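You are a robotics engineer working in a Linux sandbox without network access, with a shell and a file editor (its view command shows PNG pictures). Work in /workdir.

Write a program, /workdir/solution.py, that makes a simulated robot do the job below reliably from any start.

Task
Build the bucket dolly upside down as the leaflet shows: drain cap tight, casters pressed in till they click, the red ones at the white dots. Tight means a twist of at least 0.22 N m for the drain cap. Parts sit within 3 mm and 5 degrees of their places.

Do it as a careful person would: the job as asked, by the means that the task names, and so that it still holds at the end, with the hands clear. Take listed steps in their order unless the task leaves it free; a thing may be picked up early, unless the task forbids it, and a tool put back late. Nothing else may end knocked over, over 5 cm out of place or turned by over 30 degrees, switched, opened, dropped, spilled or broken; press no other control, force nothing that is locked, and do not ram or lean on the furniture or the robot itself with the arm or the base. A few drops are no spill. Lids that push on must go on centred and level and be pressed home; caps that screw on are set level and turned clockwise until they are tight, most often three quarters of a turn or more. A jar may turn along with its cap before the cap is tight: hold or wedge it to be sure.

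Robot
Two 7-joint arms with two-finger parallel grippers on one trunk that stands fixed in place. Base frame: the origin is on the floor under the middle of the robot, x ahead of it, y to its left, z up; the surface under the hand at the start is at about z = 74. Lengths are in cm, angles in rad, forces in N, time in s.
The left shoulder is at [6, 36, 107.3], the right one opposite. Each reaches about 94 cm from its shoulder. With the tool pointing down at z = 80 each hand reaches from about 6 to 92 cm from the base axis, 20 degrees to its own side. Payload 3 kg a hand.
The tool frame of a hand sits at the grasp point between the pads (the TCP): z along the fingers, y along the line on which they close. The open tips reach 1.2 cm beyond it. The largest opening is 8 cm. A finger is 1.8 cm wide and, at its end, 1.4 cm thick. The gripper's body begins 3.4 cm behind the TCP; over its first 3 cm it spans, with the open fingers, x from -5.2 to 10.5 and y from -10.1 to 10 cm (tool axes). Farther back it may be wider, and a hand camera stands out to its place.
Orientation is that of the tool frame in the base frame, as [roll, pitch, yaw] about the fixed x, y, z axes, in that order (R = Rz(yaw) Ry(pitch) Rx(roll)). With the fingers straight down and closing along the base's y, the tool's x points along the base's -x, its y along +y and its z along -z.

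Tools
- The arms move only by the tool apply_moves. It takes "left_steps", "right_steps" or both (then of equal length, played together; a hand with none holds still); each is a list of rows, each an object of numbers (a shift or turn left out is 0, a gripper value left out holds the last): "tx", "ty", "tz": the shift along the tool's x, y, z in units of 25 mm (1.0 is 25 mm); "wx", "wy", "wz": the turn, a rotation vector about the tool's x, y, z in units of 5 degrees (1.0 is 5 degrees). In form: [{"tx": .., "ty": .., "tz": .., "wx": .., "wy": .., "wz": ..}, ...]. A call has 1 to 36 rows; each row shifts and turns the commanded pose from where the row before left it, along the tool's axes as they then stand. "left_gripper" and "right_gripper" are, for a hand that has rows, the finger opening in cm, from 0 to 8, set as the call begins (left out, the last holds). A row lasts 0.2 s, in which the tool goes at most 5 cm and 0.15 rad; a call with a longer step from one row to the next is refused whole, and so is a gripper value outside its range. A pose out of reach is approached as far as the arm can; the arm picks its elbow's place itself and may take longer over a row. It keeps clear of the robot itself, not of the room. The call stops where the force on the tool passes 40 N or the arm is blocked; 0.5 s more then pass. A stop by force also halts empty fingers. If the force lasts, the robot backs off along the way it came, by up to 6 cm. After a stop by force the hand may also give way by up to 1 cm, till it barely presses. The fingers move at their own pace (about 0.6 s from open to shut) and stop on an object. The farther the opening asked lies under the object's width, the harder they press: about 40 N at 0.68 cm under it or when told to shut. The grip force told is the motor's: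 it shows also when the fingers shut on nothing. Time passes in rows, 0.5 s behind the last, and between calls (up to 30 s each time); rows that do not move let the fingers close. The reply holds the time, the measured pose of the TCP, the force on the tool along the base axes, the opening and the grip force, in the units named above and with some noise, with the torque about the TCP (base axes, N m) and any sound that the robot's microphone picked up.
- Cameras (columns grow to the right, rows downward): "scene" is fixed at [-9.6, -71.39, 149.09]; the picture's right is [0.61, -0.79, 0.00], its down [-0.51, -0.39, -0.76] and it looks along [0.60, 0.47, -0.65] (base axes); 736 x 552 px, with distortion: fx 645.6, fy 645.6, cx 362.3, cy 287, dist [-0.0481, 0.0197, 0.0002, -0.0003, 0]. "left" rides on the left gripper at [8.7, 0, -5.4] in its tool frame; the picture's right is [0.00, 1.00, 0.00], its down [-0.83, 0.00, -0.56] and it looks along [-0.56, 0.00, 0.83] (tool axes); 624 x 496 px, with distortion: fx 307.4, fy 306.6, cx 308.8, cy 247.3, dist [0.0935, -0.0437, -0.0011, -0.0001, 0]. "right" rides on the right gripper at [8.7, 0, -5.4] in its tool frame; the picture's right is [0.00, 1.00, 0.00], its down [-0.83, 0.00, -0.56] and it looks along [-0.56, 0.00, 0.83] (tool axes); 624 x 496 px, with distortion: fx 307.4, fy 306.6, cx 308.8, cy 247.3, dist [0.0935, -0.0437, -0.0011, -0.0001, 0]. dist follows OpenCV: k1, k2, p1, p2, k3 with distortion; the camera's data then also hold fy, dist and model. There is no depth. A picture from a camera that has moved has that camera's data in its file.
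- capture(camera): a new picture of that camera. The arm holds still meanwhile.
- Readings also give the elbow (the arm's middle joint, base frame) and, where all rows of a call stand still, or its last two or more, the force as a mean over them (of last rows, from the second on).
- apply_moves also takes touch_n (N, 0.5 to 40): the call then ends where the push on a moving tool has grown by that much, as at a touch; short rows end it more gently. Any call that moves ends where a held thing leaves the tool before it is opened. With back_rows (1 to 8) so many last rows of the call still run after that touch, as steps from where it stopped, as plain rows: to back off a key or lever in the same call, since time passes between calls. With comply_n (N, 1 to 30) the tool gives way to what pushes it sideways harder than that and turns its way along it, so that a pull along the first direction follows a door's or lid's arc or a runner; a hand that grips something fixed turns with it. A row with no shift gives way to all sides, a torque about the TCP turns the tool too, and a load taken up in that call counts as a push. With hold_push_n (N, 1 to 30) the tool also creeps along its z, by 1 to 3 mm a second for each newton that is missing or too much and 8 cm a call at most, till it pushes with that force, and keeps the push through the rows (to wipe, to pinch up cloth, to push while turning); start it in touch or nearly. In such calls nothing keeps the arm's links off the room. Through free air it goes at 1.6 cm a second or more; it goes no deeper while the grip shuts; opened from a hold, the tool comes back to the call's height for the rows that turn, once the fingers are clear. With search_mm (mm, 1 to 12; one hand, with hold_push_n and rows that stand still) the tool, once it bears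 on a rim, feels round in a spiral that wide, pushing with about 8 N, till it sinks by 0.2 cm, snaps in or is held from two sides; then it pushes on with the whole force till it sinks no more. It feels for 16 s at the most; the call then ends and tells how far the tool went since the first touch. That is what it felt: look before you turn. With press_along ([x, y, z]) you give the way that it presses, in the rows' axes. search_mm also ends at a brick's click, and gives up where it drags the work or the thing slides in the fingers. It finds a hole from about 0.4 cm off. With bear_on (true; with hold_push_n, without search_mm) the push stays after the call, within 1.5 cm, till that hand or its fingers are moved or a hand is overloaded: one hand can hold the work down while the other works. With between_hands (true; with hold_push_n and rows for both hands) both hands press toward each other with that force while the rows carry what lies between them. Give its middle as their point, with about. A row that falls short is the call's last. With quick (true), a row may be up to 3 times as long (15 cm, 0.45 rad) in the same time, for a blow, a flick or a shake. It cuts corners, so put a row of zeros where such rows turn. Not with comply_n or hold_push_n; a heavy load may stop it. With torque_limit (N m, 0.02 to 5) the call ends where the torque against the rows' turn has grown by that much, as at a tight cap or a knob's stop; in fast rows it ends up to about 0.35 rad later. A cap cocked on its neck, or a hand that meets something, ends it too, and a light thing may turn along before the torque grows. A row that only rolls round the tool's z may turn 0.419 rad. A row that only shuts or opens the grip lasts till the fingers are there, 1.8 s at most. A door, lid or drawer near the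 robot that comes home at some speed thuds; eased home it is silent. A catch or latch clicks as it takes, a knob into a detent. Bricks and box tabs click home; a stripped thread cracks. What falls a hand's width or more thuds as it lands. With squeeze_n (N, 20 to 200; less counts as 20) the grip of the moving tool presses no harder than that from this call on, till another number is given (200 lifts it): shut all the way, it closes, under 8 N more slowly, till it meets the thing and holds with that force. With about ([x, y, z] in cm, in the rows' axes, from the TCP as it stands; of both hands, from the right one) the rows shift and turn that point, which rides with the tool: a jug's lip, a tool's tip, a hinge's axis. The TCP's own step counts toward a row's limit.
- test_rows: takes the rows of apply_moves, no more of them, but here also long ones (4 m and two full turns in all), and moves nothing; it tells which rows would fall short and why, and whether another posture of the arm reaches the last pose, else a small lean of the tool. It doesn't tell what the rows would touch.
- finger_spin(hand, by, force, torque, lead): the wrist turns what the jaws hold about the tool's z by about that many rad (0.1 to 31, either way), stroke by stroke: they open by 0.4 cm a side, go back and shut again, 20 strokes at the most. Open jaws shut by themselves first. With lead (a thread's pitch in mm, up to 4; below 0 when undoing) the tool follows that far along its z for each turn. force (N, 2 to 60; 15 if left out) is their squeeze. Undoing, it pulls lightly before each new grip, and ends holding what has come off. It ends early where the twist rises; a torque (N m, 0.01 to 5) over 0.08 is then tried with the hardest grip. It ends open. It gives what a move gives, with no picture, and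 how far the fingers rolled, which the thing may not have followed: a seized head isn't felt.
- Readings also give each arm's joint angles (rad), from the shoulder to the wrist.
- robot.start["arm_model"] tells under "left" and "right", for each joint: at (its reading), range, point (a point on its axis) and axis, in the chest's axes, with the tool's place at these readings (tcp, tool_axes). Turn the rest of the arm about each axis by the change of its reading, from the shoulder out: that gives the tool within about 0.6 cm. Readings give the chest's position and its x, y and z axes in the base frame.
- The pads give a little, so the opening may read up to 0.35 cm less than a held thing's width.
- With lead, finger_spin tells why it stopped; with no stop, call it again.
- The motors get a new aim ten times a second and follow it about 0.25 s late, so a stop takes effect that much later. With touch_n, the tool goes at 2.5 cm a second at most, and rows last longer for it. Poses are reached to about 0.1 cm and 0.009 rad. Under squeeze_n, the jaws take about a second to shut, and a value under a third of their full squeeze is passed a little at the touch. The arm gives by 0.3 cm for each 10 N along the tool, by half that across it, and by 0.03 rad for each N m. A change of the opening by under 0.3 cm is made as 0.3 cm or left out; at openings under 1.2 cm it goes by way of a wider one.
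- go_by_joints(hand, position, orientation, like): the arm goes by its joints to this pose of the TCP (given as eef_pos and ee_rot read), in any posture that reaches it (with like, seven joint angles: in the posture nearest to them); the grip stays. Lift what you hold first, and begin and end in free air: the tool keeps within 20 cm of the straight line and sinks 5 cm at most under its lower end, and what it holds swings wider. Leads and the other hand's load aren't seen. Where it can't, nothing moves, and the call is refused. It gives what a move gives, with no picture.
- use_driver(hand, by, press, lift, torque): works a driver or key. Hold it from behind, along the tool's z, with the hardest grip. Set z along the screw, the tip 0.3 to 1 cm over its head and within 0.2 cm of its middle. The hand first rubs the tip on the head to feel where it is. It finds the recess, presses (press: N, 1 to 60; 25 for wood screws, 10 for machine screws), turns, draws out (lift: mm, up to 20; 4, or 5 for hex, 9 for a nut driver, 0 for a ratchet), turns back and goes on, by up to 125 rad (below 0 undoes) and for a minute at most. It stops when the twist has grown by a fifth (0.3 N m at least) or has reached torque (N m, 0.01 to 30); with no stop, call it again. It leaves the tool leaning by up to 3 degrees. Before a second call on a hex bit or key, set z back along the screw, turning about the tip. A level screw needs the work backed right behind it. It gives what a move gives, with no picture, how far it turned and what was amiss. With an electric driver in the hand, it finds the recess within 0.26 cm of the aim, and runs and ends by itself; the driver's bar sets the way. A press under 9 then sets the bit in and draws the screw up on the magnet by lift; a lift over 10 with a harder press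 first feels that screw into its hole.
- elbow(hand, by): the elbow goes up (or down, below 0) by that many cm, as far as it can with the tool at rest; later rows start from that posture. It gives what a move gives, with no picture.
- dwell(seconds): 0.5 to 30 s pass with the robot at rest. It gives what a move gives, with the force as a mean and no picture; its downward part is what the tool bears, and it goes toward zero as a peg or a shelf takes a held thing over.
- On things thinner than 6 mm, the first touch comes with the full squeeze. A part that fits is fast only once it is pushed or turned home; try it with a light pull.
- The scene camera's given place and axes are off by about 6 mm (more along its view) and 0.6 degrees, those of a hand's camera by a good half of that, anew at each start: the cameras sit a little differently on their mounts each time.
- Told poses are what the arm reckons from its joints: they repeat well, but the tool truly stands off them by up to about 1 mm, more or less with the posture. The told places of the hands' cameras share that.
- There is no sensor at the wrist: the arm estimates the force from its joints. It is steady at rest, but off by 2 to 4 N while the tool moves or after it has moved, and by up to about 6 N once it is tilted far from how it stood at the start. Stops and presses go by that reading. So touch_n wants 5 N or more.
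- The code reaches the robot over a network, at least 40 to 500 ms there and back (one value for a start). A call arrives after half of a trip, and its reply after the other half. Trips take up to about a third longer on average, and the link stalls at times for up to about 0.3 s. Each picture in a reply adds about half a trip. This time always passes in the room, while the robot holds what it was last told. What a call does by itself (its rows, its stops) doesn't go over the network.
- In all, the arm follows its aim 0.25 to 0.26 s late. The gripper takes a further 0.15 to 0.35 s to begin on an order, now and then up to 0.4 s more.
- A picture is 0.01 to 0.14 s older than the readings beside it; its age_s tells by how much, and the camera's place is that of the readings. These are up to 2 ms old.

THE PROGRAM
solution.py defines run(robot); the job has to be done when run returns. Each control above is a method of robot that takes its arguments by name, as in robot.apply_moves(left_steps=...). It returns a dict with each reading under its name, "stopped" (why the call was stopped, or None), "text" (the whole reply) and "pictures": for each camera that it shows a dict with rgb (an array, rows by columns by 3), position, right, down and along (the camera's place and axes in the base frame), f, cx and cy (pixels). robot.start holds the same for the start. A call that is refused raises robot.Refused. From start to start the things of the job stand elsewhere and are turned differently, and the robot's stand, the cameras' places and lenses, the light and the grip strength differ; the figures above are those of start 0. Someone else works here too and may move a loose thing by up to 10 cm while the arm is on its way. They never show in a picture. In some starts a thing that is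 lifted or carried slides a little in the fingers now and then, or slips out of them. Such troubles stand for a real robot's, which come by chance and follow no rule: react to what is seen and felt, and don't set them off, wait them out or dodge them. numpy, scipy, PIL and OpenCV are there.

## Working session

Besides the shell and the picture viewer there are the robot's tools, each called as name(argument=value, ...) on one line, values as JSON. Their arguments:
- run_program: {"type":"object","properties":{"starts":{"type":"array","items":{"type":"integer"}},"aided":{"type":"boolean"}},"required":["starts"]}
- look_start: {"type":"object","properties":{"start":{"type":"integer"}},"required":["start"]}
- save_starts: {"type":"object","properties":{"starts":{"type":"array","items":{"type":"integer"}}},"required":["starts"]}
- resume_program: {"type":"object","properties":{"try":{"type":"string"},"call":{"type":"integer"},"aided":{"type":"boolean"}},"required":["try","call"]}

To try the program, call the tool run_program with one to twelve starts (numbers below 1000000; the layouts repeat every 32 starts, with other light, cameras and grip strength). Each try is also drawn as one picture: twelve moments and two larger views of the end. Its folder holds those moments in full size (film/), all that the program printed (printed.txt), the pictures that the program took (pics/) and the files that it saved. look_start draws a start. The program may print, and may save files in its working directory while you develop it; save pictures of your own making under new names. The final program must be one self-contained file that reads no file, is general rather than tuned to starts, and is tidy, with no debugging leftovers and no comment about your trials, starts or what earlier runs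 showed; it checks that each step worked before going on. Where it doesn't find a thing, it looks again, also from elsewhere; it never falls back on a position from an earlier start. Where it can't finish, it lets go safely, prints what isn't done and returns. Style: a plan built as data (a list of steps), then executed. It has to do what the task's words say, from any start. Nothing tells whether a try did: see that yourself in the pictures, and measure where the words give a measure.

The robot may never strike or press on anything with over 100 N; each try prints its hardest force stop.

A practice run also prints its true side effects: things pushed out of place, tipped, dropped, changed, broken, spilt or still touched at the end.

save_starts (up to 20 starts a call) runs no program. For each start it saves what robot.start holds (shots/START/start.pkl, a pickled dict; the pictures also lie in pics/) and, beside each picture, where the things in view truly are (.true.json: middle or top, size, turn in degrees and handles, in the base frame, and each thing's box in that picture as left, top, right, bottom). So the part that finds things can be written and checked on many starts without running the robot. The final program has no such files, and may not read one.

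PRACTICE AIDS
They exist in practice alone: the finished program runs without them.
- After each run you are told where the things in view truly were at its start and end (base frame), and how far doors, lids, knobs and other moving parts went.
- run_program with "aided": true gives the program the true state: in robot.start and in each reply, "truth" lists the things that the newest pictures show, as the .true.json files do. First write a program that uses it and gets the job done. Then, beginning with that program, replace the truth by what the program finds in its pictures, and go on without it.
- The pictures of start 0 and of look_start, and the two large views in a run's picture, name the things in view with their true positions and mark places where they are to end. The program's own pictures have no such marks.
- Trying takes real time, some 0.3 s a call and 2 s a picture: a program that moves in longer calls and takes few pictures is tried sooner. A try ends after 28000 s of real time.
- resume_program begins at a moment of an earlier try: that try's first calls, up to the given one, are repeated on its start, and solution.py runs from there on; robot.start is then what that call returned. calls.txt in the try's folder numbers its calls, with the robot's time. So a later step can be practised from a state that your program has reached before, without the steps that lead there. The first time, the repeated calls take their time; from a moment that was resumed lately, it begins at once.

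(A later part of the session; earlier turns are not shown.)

```bash
cd /workdir; wc -l src/*; ls; ls runs
```

```text
  219 src/a_geometry.py
   97 src/b_models.py
  239 src/c_vision.py
  318 src/d_search.py
  131 src/e_robot.py
  286 src/f_planning.py
  268 src/g_cell.py
  431 src/h_skills.py
 1989 total
__pycache__
build.sh
dev.py
geo.py
lib0.py
mkexp.sh
pics
runs
shots
solution.py
src
start0
tmp
003_start0
004_start0
005_start0
005_start1
005_start10
005_start11
005_start2
005_start3
005_start4
005_start5
005_start6
005_start7
005_start8
005_start9
006_start0
007_start0
008_start0
009_start0
010_start0
011_start0
012_start0
013_start0
014_start0
015_start0
016_start0
017_start0
017_start1
017_start2
```

```bash
cd /workdir; cat src/a_geometry.py src/e_robot.py
```

```text
import itertools
from dataclasses import dataclass
from functools import cache, cached_property, partial

import cv2
import numpy as np
from scipy import ndimage
from scipy.spatial.transform import Rotation

# ------------------------------------------------------------------ poses (4 x 4, lengths in cm)

X, Y, Z = np.eye(3)


def unit(v):
    v = np.asarray(v, float)
    return v / np.maximum(np.linalg.norm(v, axis=-1, keepdims=True), 1e-12)


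def turn(vector):
    return Rotation.from_rotvec(vector).as_matrix()


def turn_vector(R):
    return Rotation.from_matrix(R).as_rotvec()


def pose(p=(0, 0, 0), R=None):
    T = np.eye(4)
    T[:3, 3] = p
    if R is not None:
        T[:3, :3] = R
    return T


def inverse(T):
    return pose(-T[:3, :3].T @ T[:3, 3], T[:3, :3].T)


def apply(T, points):
    return np.asarray(points, float) @ T[:3, :3].T + T[:3, 3]


def shifted(T, by):
    return pose(T[:3, 3] + by, T[:3, :3])


def angle_between(a, b):
    return float(np.arccos(np.clip(unit(a) @ unit(b), -1, 1)))


def aligning(a, b):
    """The smallest rotation that takes direction a to direction b."""
    axis = np.cross(a, b)
    if np.linalg.norm(axis) < 1e-6:
        axis = np.cross(a, X if abs(a[0]) < 0.9 else Y)
    return turn(unit(axis) * angle_between(a, b))


def around(count):
    a = np.arange(count) * 2 * np.pi / count
    return np.stack([np.cos(a), np.sin(a), 0 * a], 1)


# ------------------------------------------------------------------ solids and models

SKIN = 0.015  # solids are taken this much smaller when they hide things, so none hides its own rim


def slab(start, way, low, high):
    """The stretch of t over which start + t * way lies between low and high."""
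    way = np.where(np.abs(way) < 1e-9, 1e-9, way)
    a, b = (low - start) / way, (high - start) / way
    return np.minimum(a, b), np.maximum(a, b)


class Tube:
    """A cylinder about the z of its frame, bored if inner is over 0."""

    def __init__(self, outer, low, high, inner=0.0, frame=None, stuff=None, rims=(1, 1, 1)):
        self.outer, self.low, self.high, self.inner = outer, low, high, inner
        self.frame = pose() if frame is None else frame
        self.back = inverse(self.frame)
        self.stuff, self.rims = stuff, rims  # rims: weights of the low rim, the high rim, the sides

    def edges(self, eye, spacing):
        found = []
        for radius in filter(None, (self.outer, self.inner)):
            ring = around(max(10, int(2 * np.pi * radius / spacing)))
            for height, weight in zip((self.low, self.high), self.rims):
                if weight:
                    found.append((ring * radius + height * Z, np.cross(Z, ring), weight))
        far = np.hypot(eye[0], eye[1])
        if far > self.outer and self.rims[2]:
            count = max(1, int((self.high - self.low) / spacing))
            heights = self.low + (np.arange(count) + 0.5) / count * (self.high - self.low)
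            for side in (-1, 1):
                a = np.arctan2(eye[1], eye[0]) + side * np.arccos(self.outer / far)
                foot = self.outer * np.array([np.cos(a), np.sin(a), 0])
                found.append((foot + heights[:, None] * Z, np.tile(Z, (count, 1)), self.rims[2]))
        return found

    def crossed(self, start, way):
        """How long the rays run inside the solid."""
        a = np.maximum(way[:, 0] ** 2 + way[:, 1] ** 2, 1e-12)
        middle = -(start[:, 0] * way[:, 0] + start[:, 1] * way[:, 1]) / a
        closest = start[:, 0] ** 2 + start[:, 1] ** 2 - a * middle ** 2
        first, last = slab(start[:, 2], way[:, 2], self.low + SKIN, self.high - SKIN)
        first = np.maximum(first, 0)

        def within(radius):
            half = np.sqrt(np.maximum(radius ** 2 - closest, 0) / a)
            return np.maximum(np.minimum(last, middle + half) - np.maximum(first, middle - half), 0)

        return within(self.outer - SKIN) - (within(self.inner + SKIN) if self.inner else 0)

    def distance(self, p):
        r = np.hypot(p[..., 0], p[..., 1])
        side = np.maximum(r - self.outer, self.inner - r) if self.inner else r - self.outer
        return box_distance(side, np.maximum(self.low - p[..., 2], p[..., 2] - self.high))

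    def hull(self):
        return np.vstack([around(20) * self.outer + h * Z for h in (self.low, self.high)])

    def surface(self, spacing):
        found = []
        for radius in np.linspace(self.outer, self.inner, 2 + int((self.outer - self.inner) / spacing)):
            ring = around(max(1, int(np.ceil(2 * np.pi * radius / spacing)))) * radius
            steps = int((self.high - self.low) / spacing) if radius == self.outer else 0
            found += [ring + h * Z for h in np.linspace(self.low, self.high, 2 + steps)]
        return np.vstack(found)


class Prism:
    """A convex polygon (anticlockwise) drawn out along the z of its frame."""

    def __init__(self, corners, low, high, frame=None, stuff=None, rims=(1, 1, 1)):
        self.corners = np.c_[np.array(corners, float), np.zeros(len(corners))]
        self.low, self.high = low, high
        self.frame = pose() if frame is None else frame
        self.back = inverse(self.frame)
        self.stuff, self.rims = stuff, rims
        self.sides = np.roll(self.corners, -1, 0) - self.corners
        self.normals = unit(np.cross(self.sides, Z))
        self.offsets = np.sum(self.normals * self.corners, 1)

    def edges(self, eye, spacing):
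        found = []
        for corner, side in zip(self.corners, self.sides):
            lines = ((corner + self.low * Z, side), (corner + self.high * Z, side),
                     (corner + self.low * Z, (self.high - self.low) * Z))
            for (start, way), weight in zip(lines, self.rims):
                count = int(np.linalg.norm(way) / spacing)
                if weight and count:
                    steps = (np.arange(count)[:, None] + 0.5) / count
                    found.append((start + steps * way, np.tile(unit(way), (count, 1)), weight))
        return found

    def crossed(self, start, way):
        first, last = slab(start[:, 2], way[:, 2], self.low + SKIN, self.high - SKIN)
        enter, leave = slab(start @ self.normals.T, way @ self.normals.T, -1e4, self.offsets - SKIN)
        first = np.maximum(np.maximum(first, 0), enter.max(1))
        return np.maximum(np.minimum(last, leave.min(1)) - first, 0)

    def distance(self, p):
        side = (p @ self.normals.T - self.offsets).max(-1)
        return box_distance(side, np.maximum(self.low - p[..., 2], p[..., 2] - self.high))

    def hull(self):
        return np.vstack([self.corners + h * Z for h in (self.low, self.high)])

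    def surface(self, spacing):
        rim = np.vstack([c + s * np.linspace(0, 1, 1 + int(np.linalg.norm(s) / spacing), False)[:, None]
                         for c, s in zip(self.corners, self.sides)])
        low, high = self.corners.min(0), self.corners.max(0)
        face = np.stack(np.meshgrid(*(np.arange(low[i] + spacing / 2, high[i], spacing) for i in (0, 1)), [0]), -1)
        face = face.reshape(-1, 3)
        face = face[(face @ self.normals.T < self.offsets).all(1)]
        heights = np.linspace(self.low, self.high, 2 + int((self.high - self.low) / spacing))
        return np.vstack([rim + h * Z for h in heights] + [face + self.low * Z, face + self.high * Z])


def box_distance(a, b):
    return np.where((a > 0) & (b > 0), np.hypot(a, b), np.maximum(a, b))


def block(x, y, z, **more):
    return Prism([(x[0], y[0]), (x[1], y[0]), (x[1], y[1]), (x[0], y[1])], *z, **more)


class Model:
    """A rigid thing as a union of solids."""

    def __init__(self, solids, spacing=0.3):
        self.solids, self.spacing = solids, spacing
        self.points = self.surface(2 * spacing)
        self.middle = (self.points.min(0) + self.points.max(0)) / 2
        self.radius = np.linalg.norm(self.points - self.middle, axis=1).max()

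    def surface(self, spacing):
        return np.vstack([apply(s.frame, s.surface(spacing)) for s in self.solids])

    def hides(self, points, eye):
        way = unit(eye - points)
        hidden = np.zeros(len(points), bool)
        for s in self.solids:
            hidden |= s.crossed(apply(s.back, points), way @ s.frame[:3, :3]) > SKIN
        return hidden

    def distance(self, points):
        return np.min([s.distance(apply(s.back, points)) for s in self.solids], 0)

    def outline(self, eye, coarse=1.0):
        """Points, tangents and weights of the edges that show from the eye (in the model's frame)."""
        found = [(apply(s.frame, p), t @ s.frame[:3, :3].T, np.full(len(p), w, float))
                 for s in self.solids for p, t, w in s.edges(apply(s.back, eye), self.spacing * coarse)]
        points, tangents, weights = (np.concatenate(column) for column in zip(*found))
        shown = ~self.hides(points, eye) & (np.abs(np.sum(unit(eye - points) * tangents, 1)) < 0.95)
        return points[shown], tangents[shown], weights[shown]


# ------------------------------------------------------------------ the arms

class Mishap(Exception):
    """Something did not go as planned."""


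class Arm:
    """One arm with its gripper and camera."""

    def __init__(self, cell, side):
        self.cell, self.side = cell, side
        self.sign = 1 if side == "left" else -1
        self.shoulder = np.array([6, 36 * self.sign, 107.3])
        self.correction = pose()  # of the camera's mount
        self.neutral = None
        self.failures = []  # tool poses at which something went wrong, with the cost of trying them again
        self.load, self.inside = None, None  # the thing in the hand, and its pose in the tool's frame

    def read(self, name):
        return self.cell.readings[f"{self.side}_{name}"]

    @property
    def tool(self):
        return pose(self.read("eef_pos"), Rotation.from_euler("xyz", self.read("ee_rot")).as_matrix())

    @property
    def opening(self):
        return float(self.read("gripper_width"))

    @property
    def force(self):
        return np.array(self.read("ft_force"), float)

    @property
    def torque(self):
        """What holds against a clockwise turn about the vertical."""
        return float(self.read("moment")[2])

    @property
    def held(self):
        """The pose of the load."""
        return self.tool @ self.inside

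    def posture(self, T):
        """With the elbow up: the shoulder's distance from the wrist, the wrist's bend and the tool's roll."""
        along, reach = T[..., :3, 2], T[..., :3, 3] - self.shoulder
        forearm = unit(reach * (1, 1, 0))
        for _ in range(4):
            out = unit(forearm - np.sum(forearm * along, -1, keepdims=True) * along)
            wrist = reach - 20.7 * along - 8.8 * out
            stretch = np.linalg.norm(wrist, axis=-1)
            corner = np.arccos(np.clip((stretch ** 2 + 39.27 ** 2 - 32.66 ** 2) / (2 * stretch * 39.27), -1, 1))
            slope = (np.arcsin(wrist[..., 2] / stretch) - corner - 0.211)[..., None]
            forearm = unit(wrist * (1, 1, 0)) * np.cos(slope) + np.sin(slope) * Z
        bend = np.arccos(np.sum(forearm * along, -1)) * np.sign(np.sum(out * unit(reach * (1, 1, 0)), -1) + 2 * out[..., 2] + 0.5)
        roll = self.sign * np.arctan2(-np.sum(out * T[..., :3, 1], -1), -np.sum(out * T[..., :3, 0], -1))
        return stretch, bend, np.where(roll > 2.356, roll - 2 * np.pi, roll)

    def strain(self, tools):
        """A cost for each tool pose that grows toward the ends of the arm's reach."""
        stretch, bend, roll = self.posture(tools)
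        slack = np.min([(71.7 - stretch) / 3, (stretch - 23.5) / 4, (bend - 0.25) / 0.3, (2.9 - bend) / 0.3,
                        (roll + 3.5) / 0.4, (1.93 - roll) / 0.4], 0)
        return np.where(slack > 0, 3 * (1 - slack).clip(0) ** 3 + 0.002 * stretch + 0.01 * np.abs(roll), np.inf)

    def charges(self, tools):
        """A cost for each tool pose that is over or near one at which something went wrong."""
        costs = np.zeros(len(tools))
        for failed, charge in self.failures:
            costs[(np.linalg.norm((tools - failed)[:, :3, 3] * (1, 1, 0.4), axis=1) < 2.5)
                  & (np.linalg.norm((tools - failed)[:, :3, :3], axis=(1, 2)) < 0.5)] += charge
        return costs

    def sweep(self, start, goal, step=4.5):
        """Poses on a straight way from one to another, rolling the way round that the wrist allows."""
        leans = [turn_vector(aligning(-Z, T[:3, 2])) for T in (start, goal)]
        yaws = [turn_vector(turn(-lean) @ T[:3, :3] @ DOWN)[2] for lean, T in zip(leans, (start, goal))]
        rolled = self.sign * (self.posture(goal)[2] - self.posture(start)[2])
        spin = yaws[1] - yaws[0]
        spin -= 2 * np.pi * np.round((spin - rolled) / (2 * np.pi))
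        shift = goal[:3, 3] - start[:3, 3]
        count = int(max(1, np.ceil(np.linalg.norm(shift) / step), np.ceil((abs(spin) + np.linalg.norm(leans[1] - leans[0])) / 0.135)))
        return [pose(start[:3, 3] + f * shift, turn(leans[0] + f * (leans[1] - leans[0])) @ turn((yaws[0] + f * spin) * Z) @ DOWN)
                for f in np.arange(1, count + 1) / count]

    def rows(self, path, step):
        """The rows that lead in straight lines through the poses of a path."""
        rows, here = [], self.tool
        for goal in path:
            shift, spin = goal[:3, 3] - here[:3, 3], turn_vector(here[:3, :3].T @ goal[:3, :3])
            count = int(max(1, np.ceil(np.linalg.norm(shift) / step), np.ceil(np.linalg.norm(spin) / min(0.14, 0.1 * step))))
            for i in range(count):
                local = (here[:3, :3] @ turn(spin * i / count)).T @ shift / count
                values = np.r_[local / 2.5, np.degrees(spin / count) / 5]
                rows.append(dict(zip(("tx", "ty", "tz", "wx", "wy", "wz"), map(float, values))))
            here = goal
        return rows

    def play(self, rows, opening=None, **options):
        """Plays rows; tells why they were stopped, if they were."""
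        if opening is not None:
            options[f"{self.side}_gripper"] = float(np.clip(opening, 0, 8))
        for i in range(0, len(rows), 36):
            if self.cell.call("apply_moves", **{f"{self.side}_steps": rows[i:i + 36]}, **options)["stopped"]:
                break
        return self.cell.readings["stopped"]

    def move(self, *path, step=4.5, **options):
        return self.play(self.rows(path, step), **options)

    def miss(self, goal):
        return float(np.linalg.norm(self.tool[:3, 3] - goal[:3, 3]))

    def settle(self, goal, within=0.06):
        """Creeps up on a pose close by."""
        for _ in range(4):
            off = (goal - self.tool)[:3, 3]
            if np.linalg.norm(off * (1, 1, 0.4)) < within:
                break
            self.move(shifted(goal, -0.35 * off), step=1.0)

    def grip(self, opening, squeeze=200):
        self.play([{}], opening, squeeze_n=squeeze)

    def look(self):
        picture = self.cell.call("capture", camera=self.side)["pictures"][self.side]
        view = View(picture, self.side, self.tool, self.opening, self.correction, self.cell.table, self.neutral)
        self.neutral = view.neutral
        return view
```

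```bash
cd /workdir; cat src/b_models.py src/f_planning.py
```

```text
# ------------------------------------------------------------------ the gripper (in the tool's frame)

CAMERA = np.array([8.7, 0, -5.4])
CAMERA_LEAN = 0.596  # between the tool's z and the camera's view
PAD = 0.3  # the pads' middle lies this far beyond the TCP
DOWN = np.diag([-1.0, 1.0, -1.0])


def finger_model(opening, margin=0.0):
    g, m = opening / 2, margin
    solids = []
    for side in (1, -1):
        frame = pose(R=np.stack([side * Y, Z, side * X], 1))
        tip = [(g - m, -0.6 - m), (g + 1.45 + m, -0.6 - m), (g + 1.4 + m, 1.15 + m), (g - m, 1.15 + m)]
        link = [(g + 1.7 - m, -2.3), (g + 2.65 + m, -2.3), (g + 1.5 + m, -0.6), (g + 0.8 - m, -0.6)]
        solids += [Prism(tip, -0.9 - m, 0.9 + m, frame), Prism(link, -1.0 - m, 1.0 + m, frame),
                   block((g + 1.0 - m, g + 2.65 + m), (-3.6, -2.3), (-1.05 - m, 1.05 + m), frame=frame)]
    return Model(solids, 0.25)


HAND = Model([
    block((-2.4, 2.4), (-10.2, 10.2), (-11, -3.4)),
    block((-3.2, 3.2), (-4, 4), (-11, -6)),
    block((-5.3, -2.4), (-1.7, 1.7), (-8.2, -4.3)),
    block((2.4, 7.5), (-0.6, 0.6), (-10, -6.5)),
    block((7.3, 11.5), (-1.5, 1.5), (-8.4, -4.4)),
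    Tube(8.9, -16, -11.2),
    Tube(6.0, -27, -16),
], 0.7)

# ------------------------------------------------------------------ the things (z up, origin under their middle)

PLATE, SOCKET_TOP, SPIGOT_TOP = 3.45, 6.2, 5.55
SOCKETS = 14.2 * around(5)
BRAKED = (2, 3)  # the sockets with the white dots
DOTS = np.array([turn(Z * k * 2 * np.pi / 5) @ [9.78, side * 1.8, PLATE] for k in BRAKED for side in (-1, 1)])
CASTER_HOLES = [(x, y, 0.4) for x, y in ((-10, 5.5), (0, 5.5), (10, 5.5), (-5, -3.5), (5, -3.5))]
SLEEVE_HOLES = [(x, 0, 0.3) for x in np.arange(-12.5, 13, 5)]
STEM, WHEEL = 2.4, np.array([1.49, 0, 6.39])


def base_model():
    solids = [Tube(14.05, 0, PLATE, stuff="green", rims=(0, 1, 0)),
              Tube(1.52, PLATE, SPIGOT_TOP, 0.99, rims=(0, 1, 0.5))]
    for k, socket in enumerate(SOCKETS):
        solids += [Tube(1.695, PLATE, SOCKET_TOP, 0.835, pose(socket), rims=(0, 1, 1)),
                   Tube(2.93, PLATE - 1, PLATE - 0.01, 0, pose(socket), rims=(0, 1, 0)),
                   block((4.45, 11), (-0.19, 0.19), (PLATE, PLATE + 0.76), frame=pose(R=turn(Z * k * 2 * np.pi / 5)),
                         rims=(0, 0.3, 0))]
    return Model(solids + [Tube(1.0, 0, 0.02, 0, pose(dot), rims=(0, 2, 0)) for dot in DOTS])


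def flanged_model(flange, body, bore, under, height, stuff):
    return Model([Tube(flange, under, height, bore, stuff=stuff, rims=(0.6, 1, 1)),
                  Tube(body, 0, under, bore, rims=(0.3, 0, 1))], 0.15)


def caster_model(tyre, braked):
    side = pose(R=np.stack([X, Z, -Y], 1))
    axle = pose(WHEEL) @ side
    cheek = [(-1.21, 3.11), (2.17, 3.11), (2.28, 6.7), (1.49, 7.21), (0.63, 6.7), (-1.21, 3.38)]
    solids = [Tube(0.37, 0, 0.15, rims=(1, 0, 0)), Tube(0.5, 0.15, STEM, rims=(0, 0, 1)), Tube(1.46, STEM, 3.11),
              block((-1.21, 2.17), (-1.38, 1.38), (3.11, 3.38), rims=(0.7, 0.2, 0)),
              Tube(2.5, -0.59, 0.59, 0, axle, tyre), Tube(2.19, -0.98, 0.98, 0, axle, tyre, (0.5, 0.5, 0)),
              Tube(1.37, -1.01, 1.01, 0, axle, "black", (2, 2, 0)), Tube(0.39, -1.5, 1.5, 0, axle, rims=(0.4, 0.4, 0.4)),
              Prism(cheek, 1.16, 1.38, side, rims=(0.3, 1, 0)), Prism(cheek, -1.38, -1.16, side, rims=(1, 0.3, 0))]
    if braked:
        solids.append(block((2.17, 4.54), (-0.93, 0.93), (3.18, 3.6), stuff="black"))
    return Model(solids, 0.2)


def rack_model(length, width, height, holes, radius):
    return Model([block((-length / 2, length / 2), (-width / 2, width / 2), (0, height), stuff="wood", rims=(0.5, 1, 0.5))]
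                 + [Tube(radius, height, height + 0.02, 0, pose((x, y, 0)), rims=(0, 3, 0)) for x, y, _ in holes], 0.4)


def leaflet_model():
    board = pose(0.3 * Z, turn(-1.03 * Y))
    panels = [((0.8, 9.5), (-20.4, 0)), ((9.5, 18.4), (0, 10.2)), ((18.4, 27.3), (-10.2, 0)), ((9.5, 27.3), (-20.4, 20.4))]
    return Model([block((0, 30.5), (-21.3, 21.3), (-0.5, 0), frame=board, stuff="paper", rims=(0.3, 1, 0))]
                 + [block(up, across, (0, 0.02), frame=board, rims=(0, 0.4, 0)) for up, across in panels], 0.8)


BASE = base_model()
STRAINER = flanged_model(1.3, 0.9, 0.8, 1.6, 2.3, "steel")
SLEEVE = flanged_model(1.25, 0.8, 0.54, 2.25, 3.0, "white")
GASKET = Model([Tube(2.2, 0, 0.8, 1.66, stuff="orange", rims=(0.7, 1, 1))], 0.2)
BUMPER = Model([Tube(2.7, 0, 1.6, 1.8, stuff="black")], 0.25)
CAP = Model([Tube(2.1, 0, 2.78, stuff="yellow", rims=(1, 0.7, 1)),
             block((-1.75, 1.75), (-0.28, 0.28), (2.78, 3.8), stuff="yellow", rims=(0, 0.7, 0.5))], 0.2)
RED_CASTER = caster_model("red", True)
GREY_CASTER = caster_model("tyre", False)
CASTER_RACK = rack_model(26, 17, 2.8, CASTER_HOLES, 0.52)
SLEEVE_RACK = rack_model(31, 4.8, 2.0, SLEEVE_HOLES, 0.84)
LEAFLET = leaflet_model()


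# ------------------------------------------------------------------ room to move

def thinned(points, step):
    return points[np.unique(np.round(points / step), axis=0, return_index=True)[1]]


def jaw_points(points):
    """Points of the shut fingers, each with the share of the opening by which it moves along y."""
    side = np.sign(points[:, 1])
    return np.c_[points - 0.5 * side[:, None] * Y, 0.5 * side]


FINGER_SKIN = finger_model(1.0).surface(0.45)
TIPS = jaw_points(thinned(FINGER_SKIN[FINGER_SKIN[:, 2] > -0.5], 0.3))
LINKS = jaw_points(thinned(FINGER_SKIN[FINGER_SKIN[:, 2] <= -0.5], 0.6))
HAND_SKIN = HAND.surface(1.1)
HAND_SKIN = HAND_SKIN[HAND.distance(HAND_SKIN) > -0.05]
BODY = np.vstack([HAND_SKIN[HAND_SKIN[:, 2] > -5], thinned(HAND_SKIN[HAND_SKIN[:, 2] <= -5], 2.0)])
WALL, SIDES = 104, (-74, 68)  # the hands keep before the wall, and high outside of the work's span of y


class Relief:
    """The heights of the table and of the things on it, as seen from above."""

    CELL, CORNER, SHAPE = 0.2, np.array([0, -110]), (640, 1100)
    MARGINS = (0.2, 0.45, 0.9, 1.6)

    def __init__(self, things, table):
        heights = np.full(self.SHAPE, table, np.float32)
        points = np.vstack([table * Z] + [apply(thing.T, thing.kind.skin) for thing in things])
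        points = points[np.argsort(points[:, 2])]
        i, j = np.round((points[:, :2] - self.CORNER) / self.CELL).astype(int).clip(0, np.array(self.SHAPE) - 1).T
        heights[i, j] = np.maximum(points[:, 2], table)
        x, y = (self.CORNER[k] + self.CELL * np.arange(self.SHAPE[k]) for k in (0, 1))
        heights[:, (y < SIDES[0]) | (y > SIDES[1])] = table + 8
        heights[x > WALL] = table + 100
        sizes = [2 * round(margin / self.CELL) + 1 for margin in self.MARGINS]
        self.grown = np.stack([cv2.dilate(heights, cv2.getStructuringElement(cv2.MORPH_ELLIPSE, (n, n))) for n in sizes], -1)

    def lifts(self, poses, points, openings=0.0):
        """For each pose and each margin, how far it has to rise for the points to clear everything."""
        spread = poses[:, :3, 1:2] * np.broadcast_to(openings, len(poses))[:, None, None]
        maps = np.concatenate([poses[:, :3, :3], spread, poses[:, :3, 3:]], 2)
        maps[:, :2, 4] -= self.CORNER
        maps[:, :2] /= self.CELL
        points = np.c_[points, np.zeros((len(points), 4 - points.shape[1])), np.ones(len(points))].T.astype(np.float32)
        found = [np.zeros((0, len(self.MARGINS)))]
        for i in range(0, len(poses), 500):
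            x, y, z = (maps[i:i + 500, k].astype(np.float32) @ points for k in range(3))
            heights = cv2.remap(self.grown, y, x, cv2.INTER_NEAREST, borderMode=cv2.BORDER_REPLICATE)
            found.append(np.stack([(heights[..., k] - z).max(1) for k in range(len(self.MARGINS))], 1))
        return np.vstack(found)

    def lift(self, T, points, margin, opening=0.0):
        return float(self.lifts(T[None], points, opening)[0, self.MARGINS.index(margin)])


def raised(poses, by):
    poses = np.array(poses)
    poses[..., 2, 3] += by
    return poses


# ------------------------------------------------------------------ grasps

GRASP = np.dtype([("tool", float, (4, 4)),  # in the thing's frame
                  ("width", float), ("wide", float),  # the opening on the thing, and on the way to it
                  ("cost", float),
                  ("exact", bool),  # holds the thing well enough to fit it
                  ("straight", bool)])  # from above, so that it may be pressed or screwed on
FLIP = pose(R=turn(np.pi * Z))


def grasp_rows(tool, width, cost, exact, straight, plays=(0.65, 0.35)):
    """One grasp with the hand either way round, with ample and with scant play."""
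    return [(tool @ flip, width, width + 2 * play, cost + 1.2 * (play < plays[0]), exact, straight)
            for flip in (pose(), FLIP) for play in plays if width + 2 * play < 8]


def pinch(skin, point, closing, lean, depth):
    """The tool's pose and opening for a grasp near a point of a rigid thing; None if it would not hold."""
    along = turn(closing * lean) @ unit(closing[2] * closing - Z if abs(closing[2]) < 0.99 else X)
    tool = pose(point - depth * along, np.stack([np.cross(closing, along), closing, along], 1))
    x, y, z = apply(inverse(tool), skin).T
    off = np.maximum(np.abs(x) - 0.9, np.abs(z - PAD) - 0.87)  # how far outside the pads' outline
    firm, touched, passed = y[off < -0.25], y[off < 0], y[(np.abs(x) < 1.05) & (z < 1.3)]
    if len(firm) < 8 or z[np.abs(x) < 2.6].min() < -2.9:
        return None
    low, high = touched.min(), touched.max()
    if max(high - firm.max(), firm.min() - low) > 0.13 or max(passed.max() - high, low - passed.min()) > 0.16:
        return None
    contacts = [np.c_[x, z][(off < 0) & (np.abs(y - side) < 0.08)] for side in (low, high)]
    if np.any((contacts[0].min(0) - contacts[1].max(0) > 0.2 * (high - low)) | (contacts[1].min(0) - contacts[0].max(0) > 0.2 * (high - low))):
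        return None
    return tool @ pose((low + high) / 2 * Y), high - low


def pinches(model, points, closings, leans, depths, cost, exact=True):
    skin, rows = thinned(model.surface(0.12), 0.12), []
    for point, closing, lean, depth in itertools.product(points, closings, leans, depths):
        found = pinch(skin, np.array(point, float), unit(closing), lean, depth)
        if found:
            rows += grasp_rows(*found, cost + 0.6 * abs(depth - depths[0]), exact, cost == 0 and abs(lean) < 0.01)
    return rows


def peg_grasps(model, head, foot):
    leans = np.arange(-15, 17) * np.pi / 16
    return (pinches(model, [head * Z], [Y], leans[leans >= 0], (0.68, 0.9), 0)
            + pinches(model, [foot * Z], [Y], leans[leans > 1], (0.5,), 1.0))


def ring_grasps(outer, inner, height, gap):
    """Soft rings are taken by their wall, with the fingertips a gap over their foot."""
    rows = []
    pad = np.stack(np.meshgrid(np.linspace(-0.9, 0.9, 19), [0], np.linspace(-0.6, 1.15, 19)), -1).reshape(-1, 3)
    for lean in np.arange(-4, 5) * 0.2:
        R = turn(lean * Y) @ DOWN
        points = pad @ R.T
        rise = gap - points[:, 2].min()
        within = points[points[:, 2] + rise < height, 0]
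        bore = np.sqrt(inner ** 2 - (np.ptp(within) / 2) ** 2)
        rows += grasp_rows(pose((-(within.min() + within.max()) / 2, (outer + bore) / 2, rise), R), outer - bore,
                           0, abs(lean) < 0.3, lean == 0)
    return rows


def caster_grasps(model):
    """Across the axle or the wheel to fit it; anywhere else to get it out of a tight place."""
    leans = np.arange(-11, 13) * np.pi / 12
    spine = [WHEEL, WHEEL + 1.3 * X, WHEEL - 1.3 * X, (0.8, 0, 5.2), (0.5, 0, 3.8), (0, 0, 2.75), (0, 0, 1.2)]
    across = [turn(slant * Y) @ turn(tilt * Z) @ X for slant in np.arange(12) * np.pi / 12 for tilt in (0, -0.2, 0.2)]
    flat = leans[np.abs(np.abs(leans) - np.pi / 2) < 0.8]
    return (pinches(model, [WHEEL], [Y], leans, (0.2,), 0) + pinches(model, [WHEEL], [X], leans, (0.45,), 0.5)
            + pinches(model, spine, [Y], leans, (0.45, 1.5, 2.3), 1.5, False)
            + pinches(model, spine[:1] + spine[3:], across, flat, (0.45, 1.2), 1.5, False))


@cache
def grasps_of(kind):
    makers = {K_STRAINER: lambda: peg_grasps(STRAINER, 2.0, 0.5), K_SLEEVE: lambda: peg_grasps(SLEEVE, 2.62, 0.9),
              K_CAP: lambda: peg_grasps(CAP, 1.92, 0.9),
              K_GASKET: lambda: ring_grasps(2.2, 1.66, 0.8, 0.3), K_BUMPER: lambda: ring_grasps(2.7, 1.8, 1.6, 0.75),
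              K_RED: lambda: caster_grasps(RED_CASTER), K_GREY: lambda: caster_grasps(GREY_CASTER)}
    return np.array(makers[kind](), GRASP).view(np.recarray)


# ------------------------------------------------------------------ choosing a move

HOVER = 9.0  # the hand comes in this far over a grasp
HANDLING = 5.0  # the cost of setting a thing down on the way
TURNS = np.array([pose(R=R) for R in spins(24)])
# How far over its seat a thing may be let go.
FALLS = {K_STRAINER: 0.9, K_SLEEVE: 1.1, K_CAP: 0.1, K_GASKET: 3.5, K_BUMPER: 2.5, K_RED: 1.0, K_GREY: 1.0}


@dataclass
class Berth:
    """A place for a thing: its pose in the frame of the base or a rack, or else on the table."""
    local: np.ndarray
    host: Thing = None

    @property
    def T(self):
        return self.local if self.host is None else self.host.T @ self.local


@dataclass
class Move:
    """One hand takes a thing with a grasp and sets it down in a berth."""
    cost: float
    arm: Arm
    thing: Thing
    grasp: np.ndarray  # the tool in the thing's frame
    width: float
    wide: float
    exact: bool
    straight: bool
    berth: Berth
    goal: np.ndarray  # the tool in the berth's frame


def stance_costs(arm, tools, narrow, wide, relief, fall=0.0):
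    """The drawbacks of tool poses by reach and room; the fingertips may have to stop up to a fall short."""
    costs = np.full(len(tools), np.inf)
    lean = np.arccos(np.clip(-tools[:, 2, 2], -1, 1))
    ok = np.flatnonzero((lean < 1.0) & (np.abs(tools[:, 2, 1]) < 0.7))
    cost = 1.5 * lean[ok] + 2.5 * lean[ok] ** 2 + 6 * tools[ok, 2, 1] ** 2 + arm.strain(tools[ok]) + arm.strain(raised(tools[ok], HOVER))
    ok, cost = ok[cost < np.inf], cost[cost < np.inf]
    tips = np.maximum(relief.lifts(tools[ok], TIPS, wide[ok]), relief.lifts(tools[ok], TIPS, narrow[ok]))
    short = tips[:, 0].clip(0) if fall else np.zeros(len(ok))
    cost += np.where(tips[:, 0] > fall, np.inf, 0.5 * short) if fall else np.where(tips > -0.1, (np.inf, 2, 0.6, 0.15), 0).sum(1)
    for points, gap, charges in ((LINKS, 0.2, (np.inf, 1.5, 0.4, 0.1)), (BODY, 0.3, (np.inf, 4, 1.5, 0.5))):
        ok, cost, short = (values[cost < np.inf] for values in (ok, cost, short))
        cost += np.where(relief.lifts(raised(tools[ok], short), points, wide[ok]) > -gap, charges, 0).sum(1)
    costs[ok] = cost + arm.charges(tools[ok])
    return costs


class Planner:
    """Chooses the next move for one thing: straight to its seat, or by way of rests on the table or a rack."""

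    SLANTS = np.array([0 * X, 0.2 * Y, -0.2 * Y, 0.4 * Y, -0.4 * Y, 0.25 * X, -0.25 * X])  # to let a thing tip into a rest

    def __init__(self, cell, thing, foreseen=()):
        self.cell, self.thing, self.kind = cell, thing, thing.kind
        self.others = [other for other in cell.things if other is not thing]
        self.relief = Relief(self.others + list(foreseen), cell.table)
        self.turns = TURNS[:1] if self.kind in CASTERS else TURNS  # those that make no difference to the thing
        self.grasps = grasps_of(self.kind)
        take, tools = self.options(thing.T, self.turns)
        take += self.grasps.cost + (np.inf if self.is_covered() else 0)
        kept = self.grasps.exact | (take.min(0) < np.sort(take.min(0))[:60][-1])
        self.grasps, self.take, self.take_tools = self.grasps[kept], take[:, kept], tools[:, kept]

    def is_covered(self):
        """Whether another loose thing lies on this one."""
        return any(other.middle[2] > self.thing.middle[2] + 0.8 and other.T[2, 2] < 0.95
                   and other.distance(self.thing.points).min() < 0.3
                   for other in self.others if other in self.cell.loose)

    def options(self, T, turns, fall=0.0, charges=0.0, slants=SLANTS[:1]):
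        """For each arm and grasp: the least cost of holding the thing at T, and the tool in the thing's frame."""
        g = self.grasps
        local = np.concatenate([turns[:, None] @ g.tool @ pose(R=turn(slant)) for slant in slants])
        charges = np.concatenate([np.broadcast_to(charges + 8 * np.linalg.norm(slant), len(turns)) for slant in slants])
        tools, narrow, wide = (T @ local).reshape(-1, 4, 4), np.tile(g.width, len(local)), np.tile(g.wide, len(local))
        costs = np.array([stance_costs(arm, tools, narrow, wide, self.relief, fall).reshape(len(local), -1)
                          for arm in self.cell.arms]) + charges[:, None]
        return costs.min(1), local[costs.argmin(1), np.arange(len(g))]

    def seat_options(self, seat, straight):
        """A caster should end in the yaw of its seat; one that is set in otherwise has to be taken once more."""
        again = 0.5 * HANDLING * (self.kind in CASTERS)
        turns = TURNS[:1] if straight and again else TURNS
        costs, tools = self.options(seat.T, turns, FALLS[self.kind], again * (np.arange(len(turns)) > 0))
        return costs + np.select([self.grasps.straight, self.grasps.exact & (not straight)], [0, again], np.inf), tools

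    def rests(self, apart):
        """Free places where the thing may be set down on the way, in attitudes in which it stays."""
        model, up, found = self.kind.model, self.thing.T[2, :3], []
        if self.kind in CASTERS:
            lying = attitudes([max(CASTER_UPS, key=up.dot)], 12)
        else:
            lying = np.concatenate([UPRIGHT, attitudes([X + 0.12 * Z], 8)]) if up[2] < 0.7 and self.kind not in RINGS else UPRIGHT
        for spot in self.cell.free_spots(self.relief, self.thing.middle, apart):
            found += [Berth(pose(spot - R @ model.middle * (1, 1, 0) - (model.points @ R[2]).min() * Z, R)) for R in lying]
        for rack in self.others if self.kind in CASTERS else ():
            berths = (Berth(pose(hole, R), rack) for hole in HOLES.get((rack.kind, self.kind), ()) for R in spins(12))
            found += [berth for berth in berths if np.linalg.norm(berth.T[:2, 3] - self.thing.middle[:2]) > apart
                      and self.relief.lift(berth.T, model.points[model.points[:, 2] > STEM + 0.2], 0.9) < 0]
        return found

    def best(self, onward, berths, goals):
        i = np.unravel_index((self.take + onward).argmin(), onward.shape)
        grasp = self.grasps[i[1]]
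        return Move(self.take[i] + onward[i], self.cell.arms[i[0]], self.thing, self.take_tools[i], grasp.width, grasp.wide,
                    grasp.exact, grasp.straight, berths[i], goals[i])

    def direct(self, seat, straight=False):
        onward, goals = self.seat_options(seat, straight or self.kind is K_CAP)
        return self.best(onward, np.full(onward.shape, seat), goals)

    def roundabout(self, seat, aside=0.0):
        """The first of up to four moves to the seat; with aside, it ends in a rest at least so far away."""
        onward, goals = self.seat_options(seat, self.kind is K_CAP)
        berths, rests = np.full(onward.shape, seat), self.rests(aside)
        if not rests or self.take.min() == np.inf:
            return self.best(onward + (np.inf if aside else 0), berths, goals)
        takes = puts = [self.options(rest.T, self.turns) for rest in rests]
        if max(rest.T[2, :3] @ self.thing.T[2, :3] for rest in rests) < 0.99 or self.thing.T[2, 2] < 0.7 and self.kind not in CASTERS:
            puts = [self.options(raised(rest.T, 0.3), self.turns, slants=self.SLANTS) if rest.host is None else both
                    for rest, both in zip(rests, takes)]
        rough = np.where(self.grasps.exact, 0, np.inf)
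        take = np.array([costs for costs, _ in takes]) + self.grasps.cost + rough
        put = np.array([costs + (0 if rest.host is None else 1.5 + rough) for (costs, _), rest in zip(puts, rests)])
        for _ in range(3):
            via = put + (take + onward).min((1, 2))[:, None, None] + HANDLING
            better = via.min(0) < (np.inf if aside else onward)
            for i in map(tuple, np.argwhere(better)):
                r = via.argmin(0)[i]
                berths[i], goals[i] = rests[r], puts[r][1][i]
            onward = np.minimum(onward, via.min(0))
        return self.best(via.min(0) if aside else onward, berths, goals)
```

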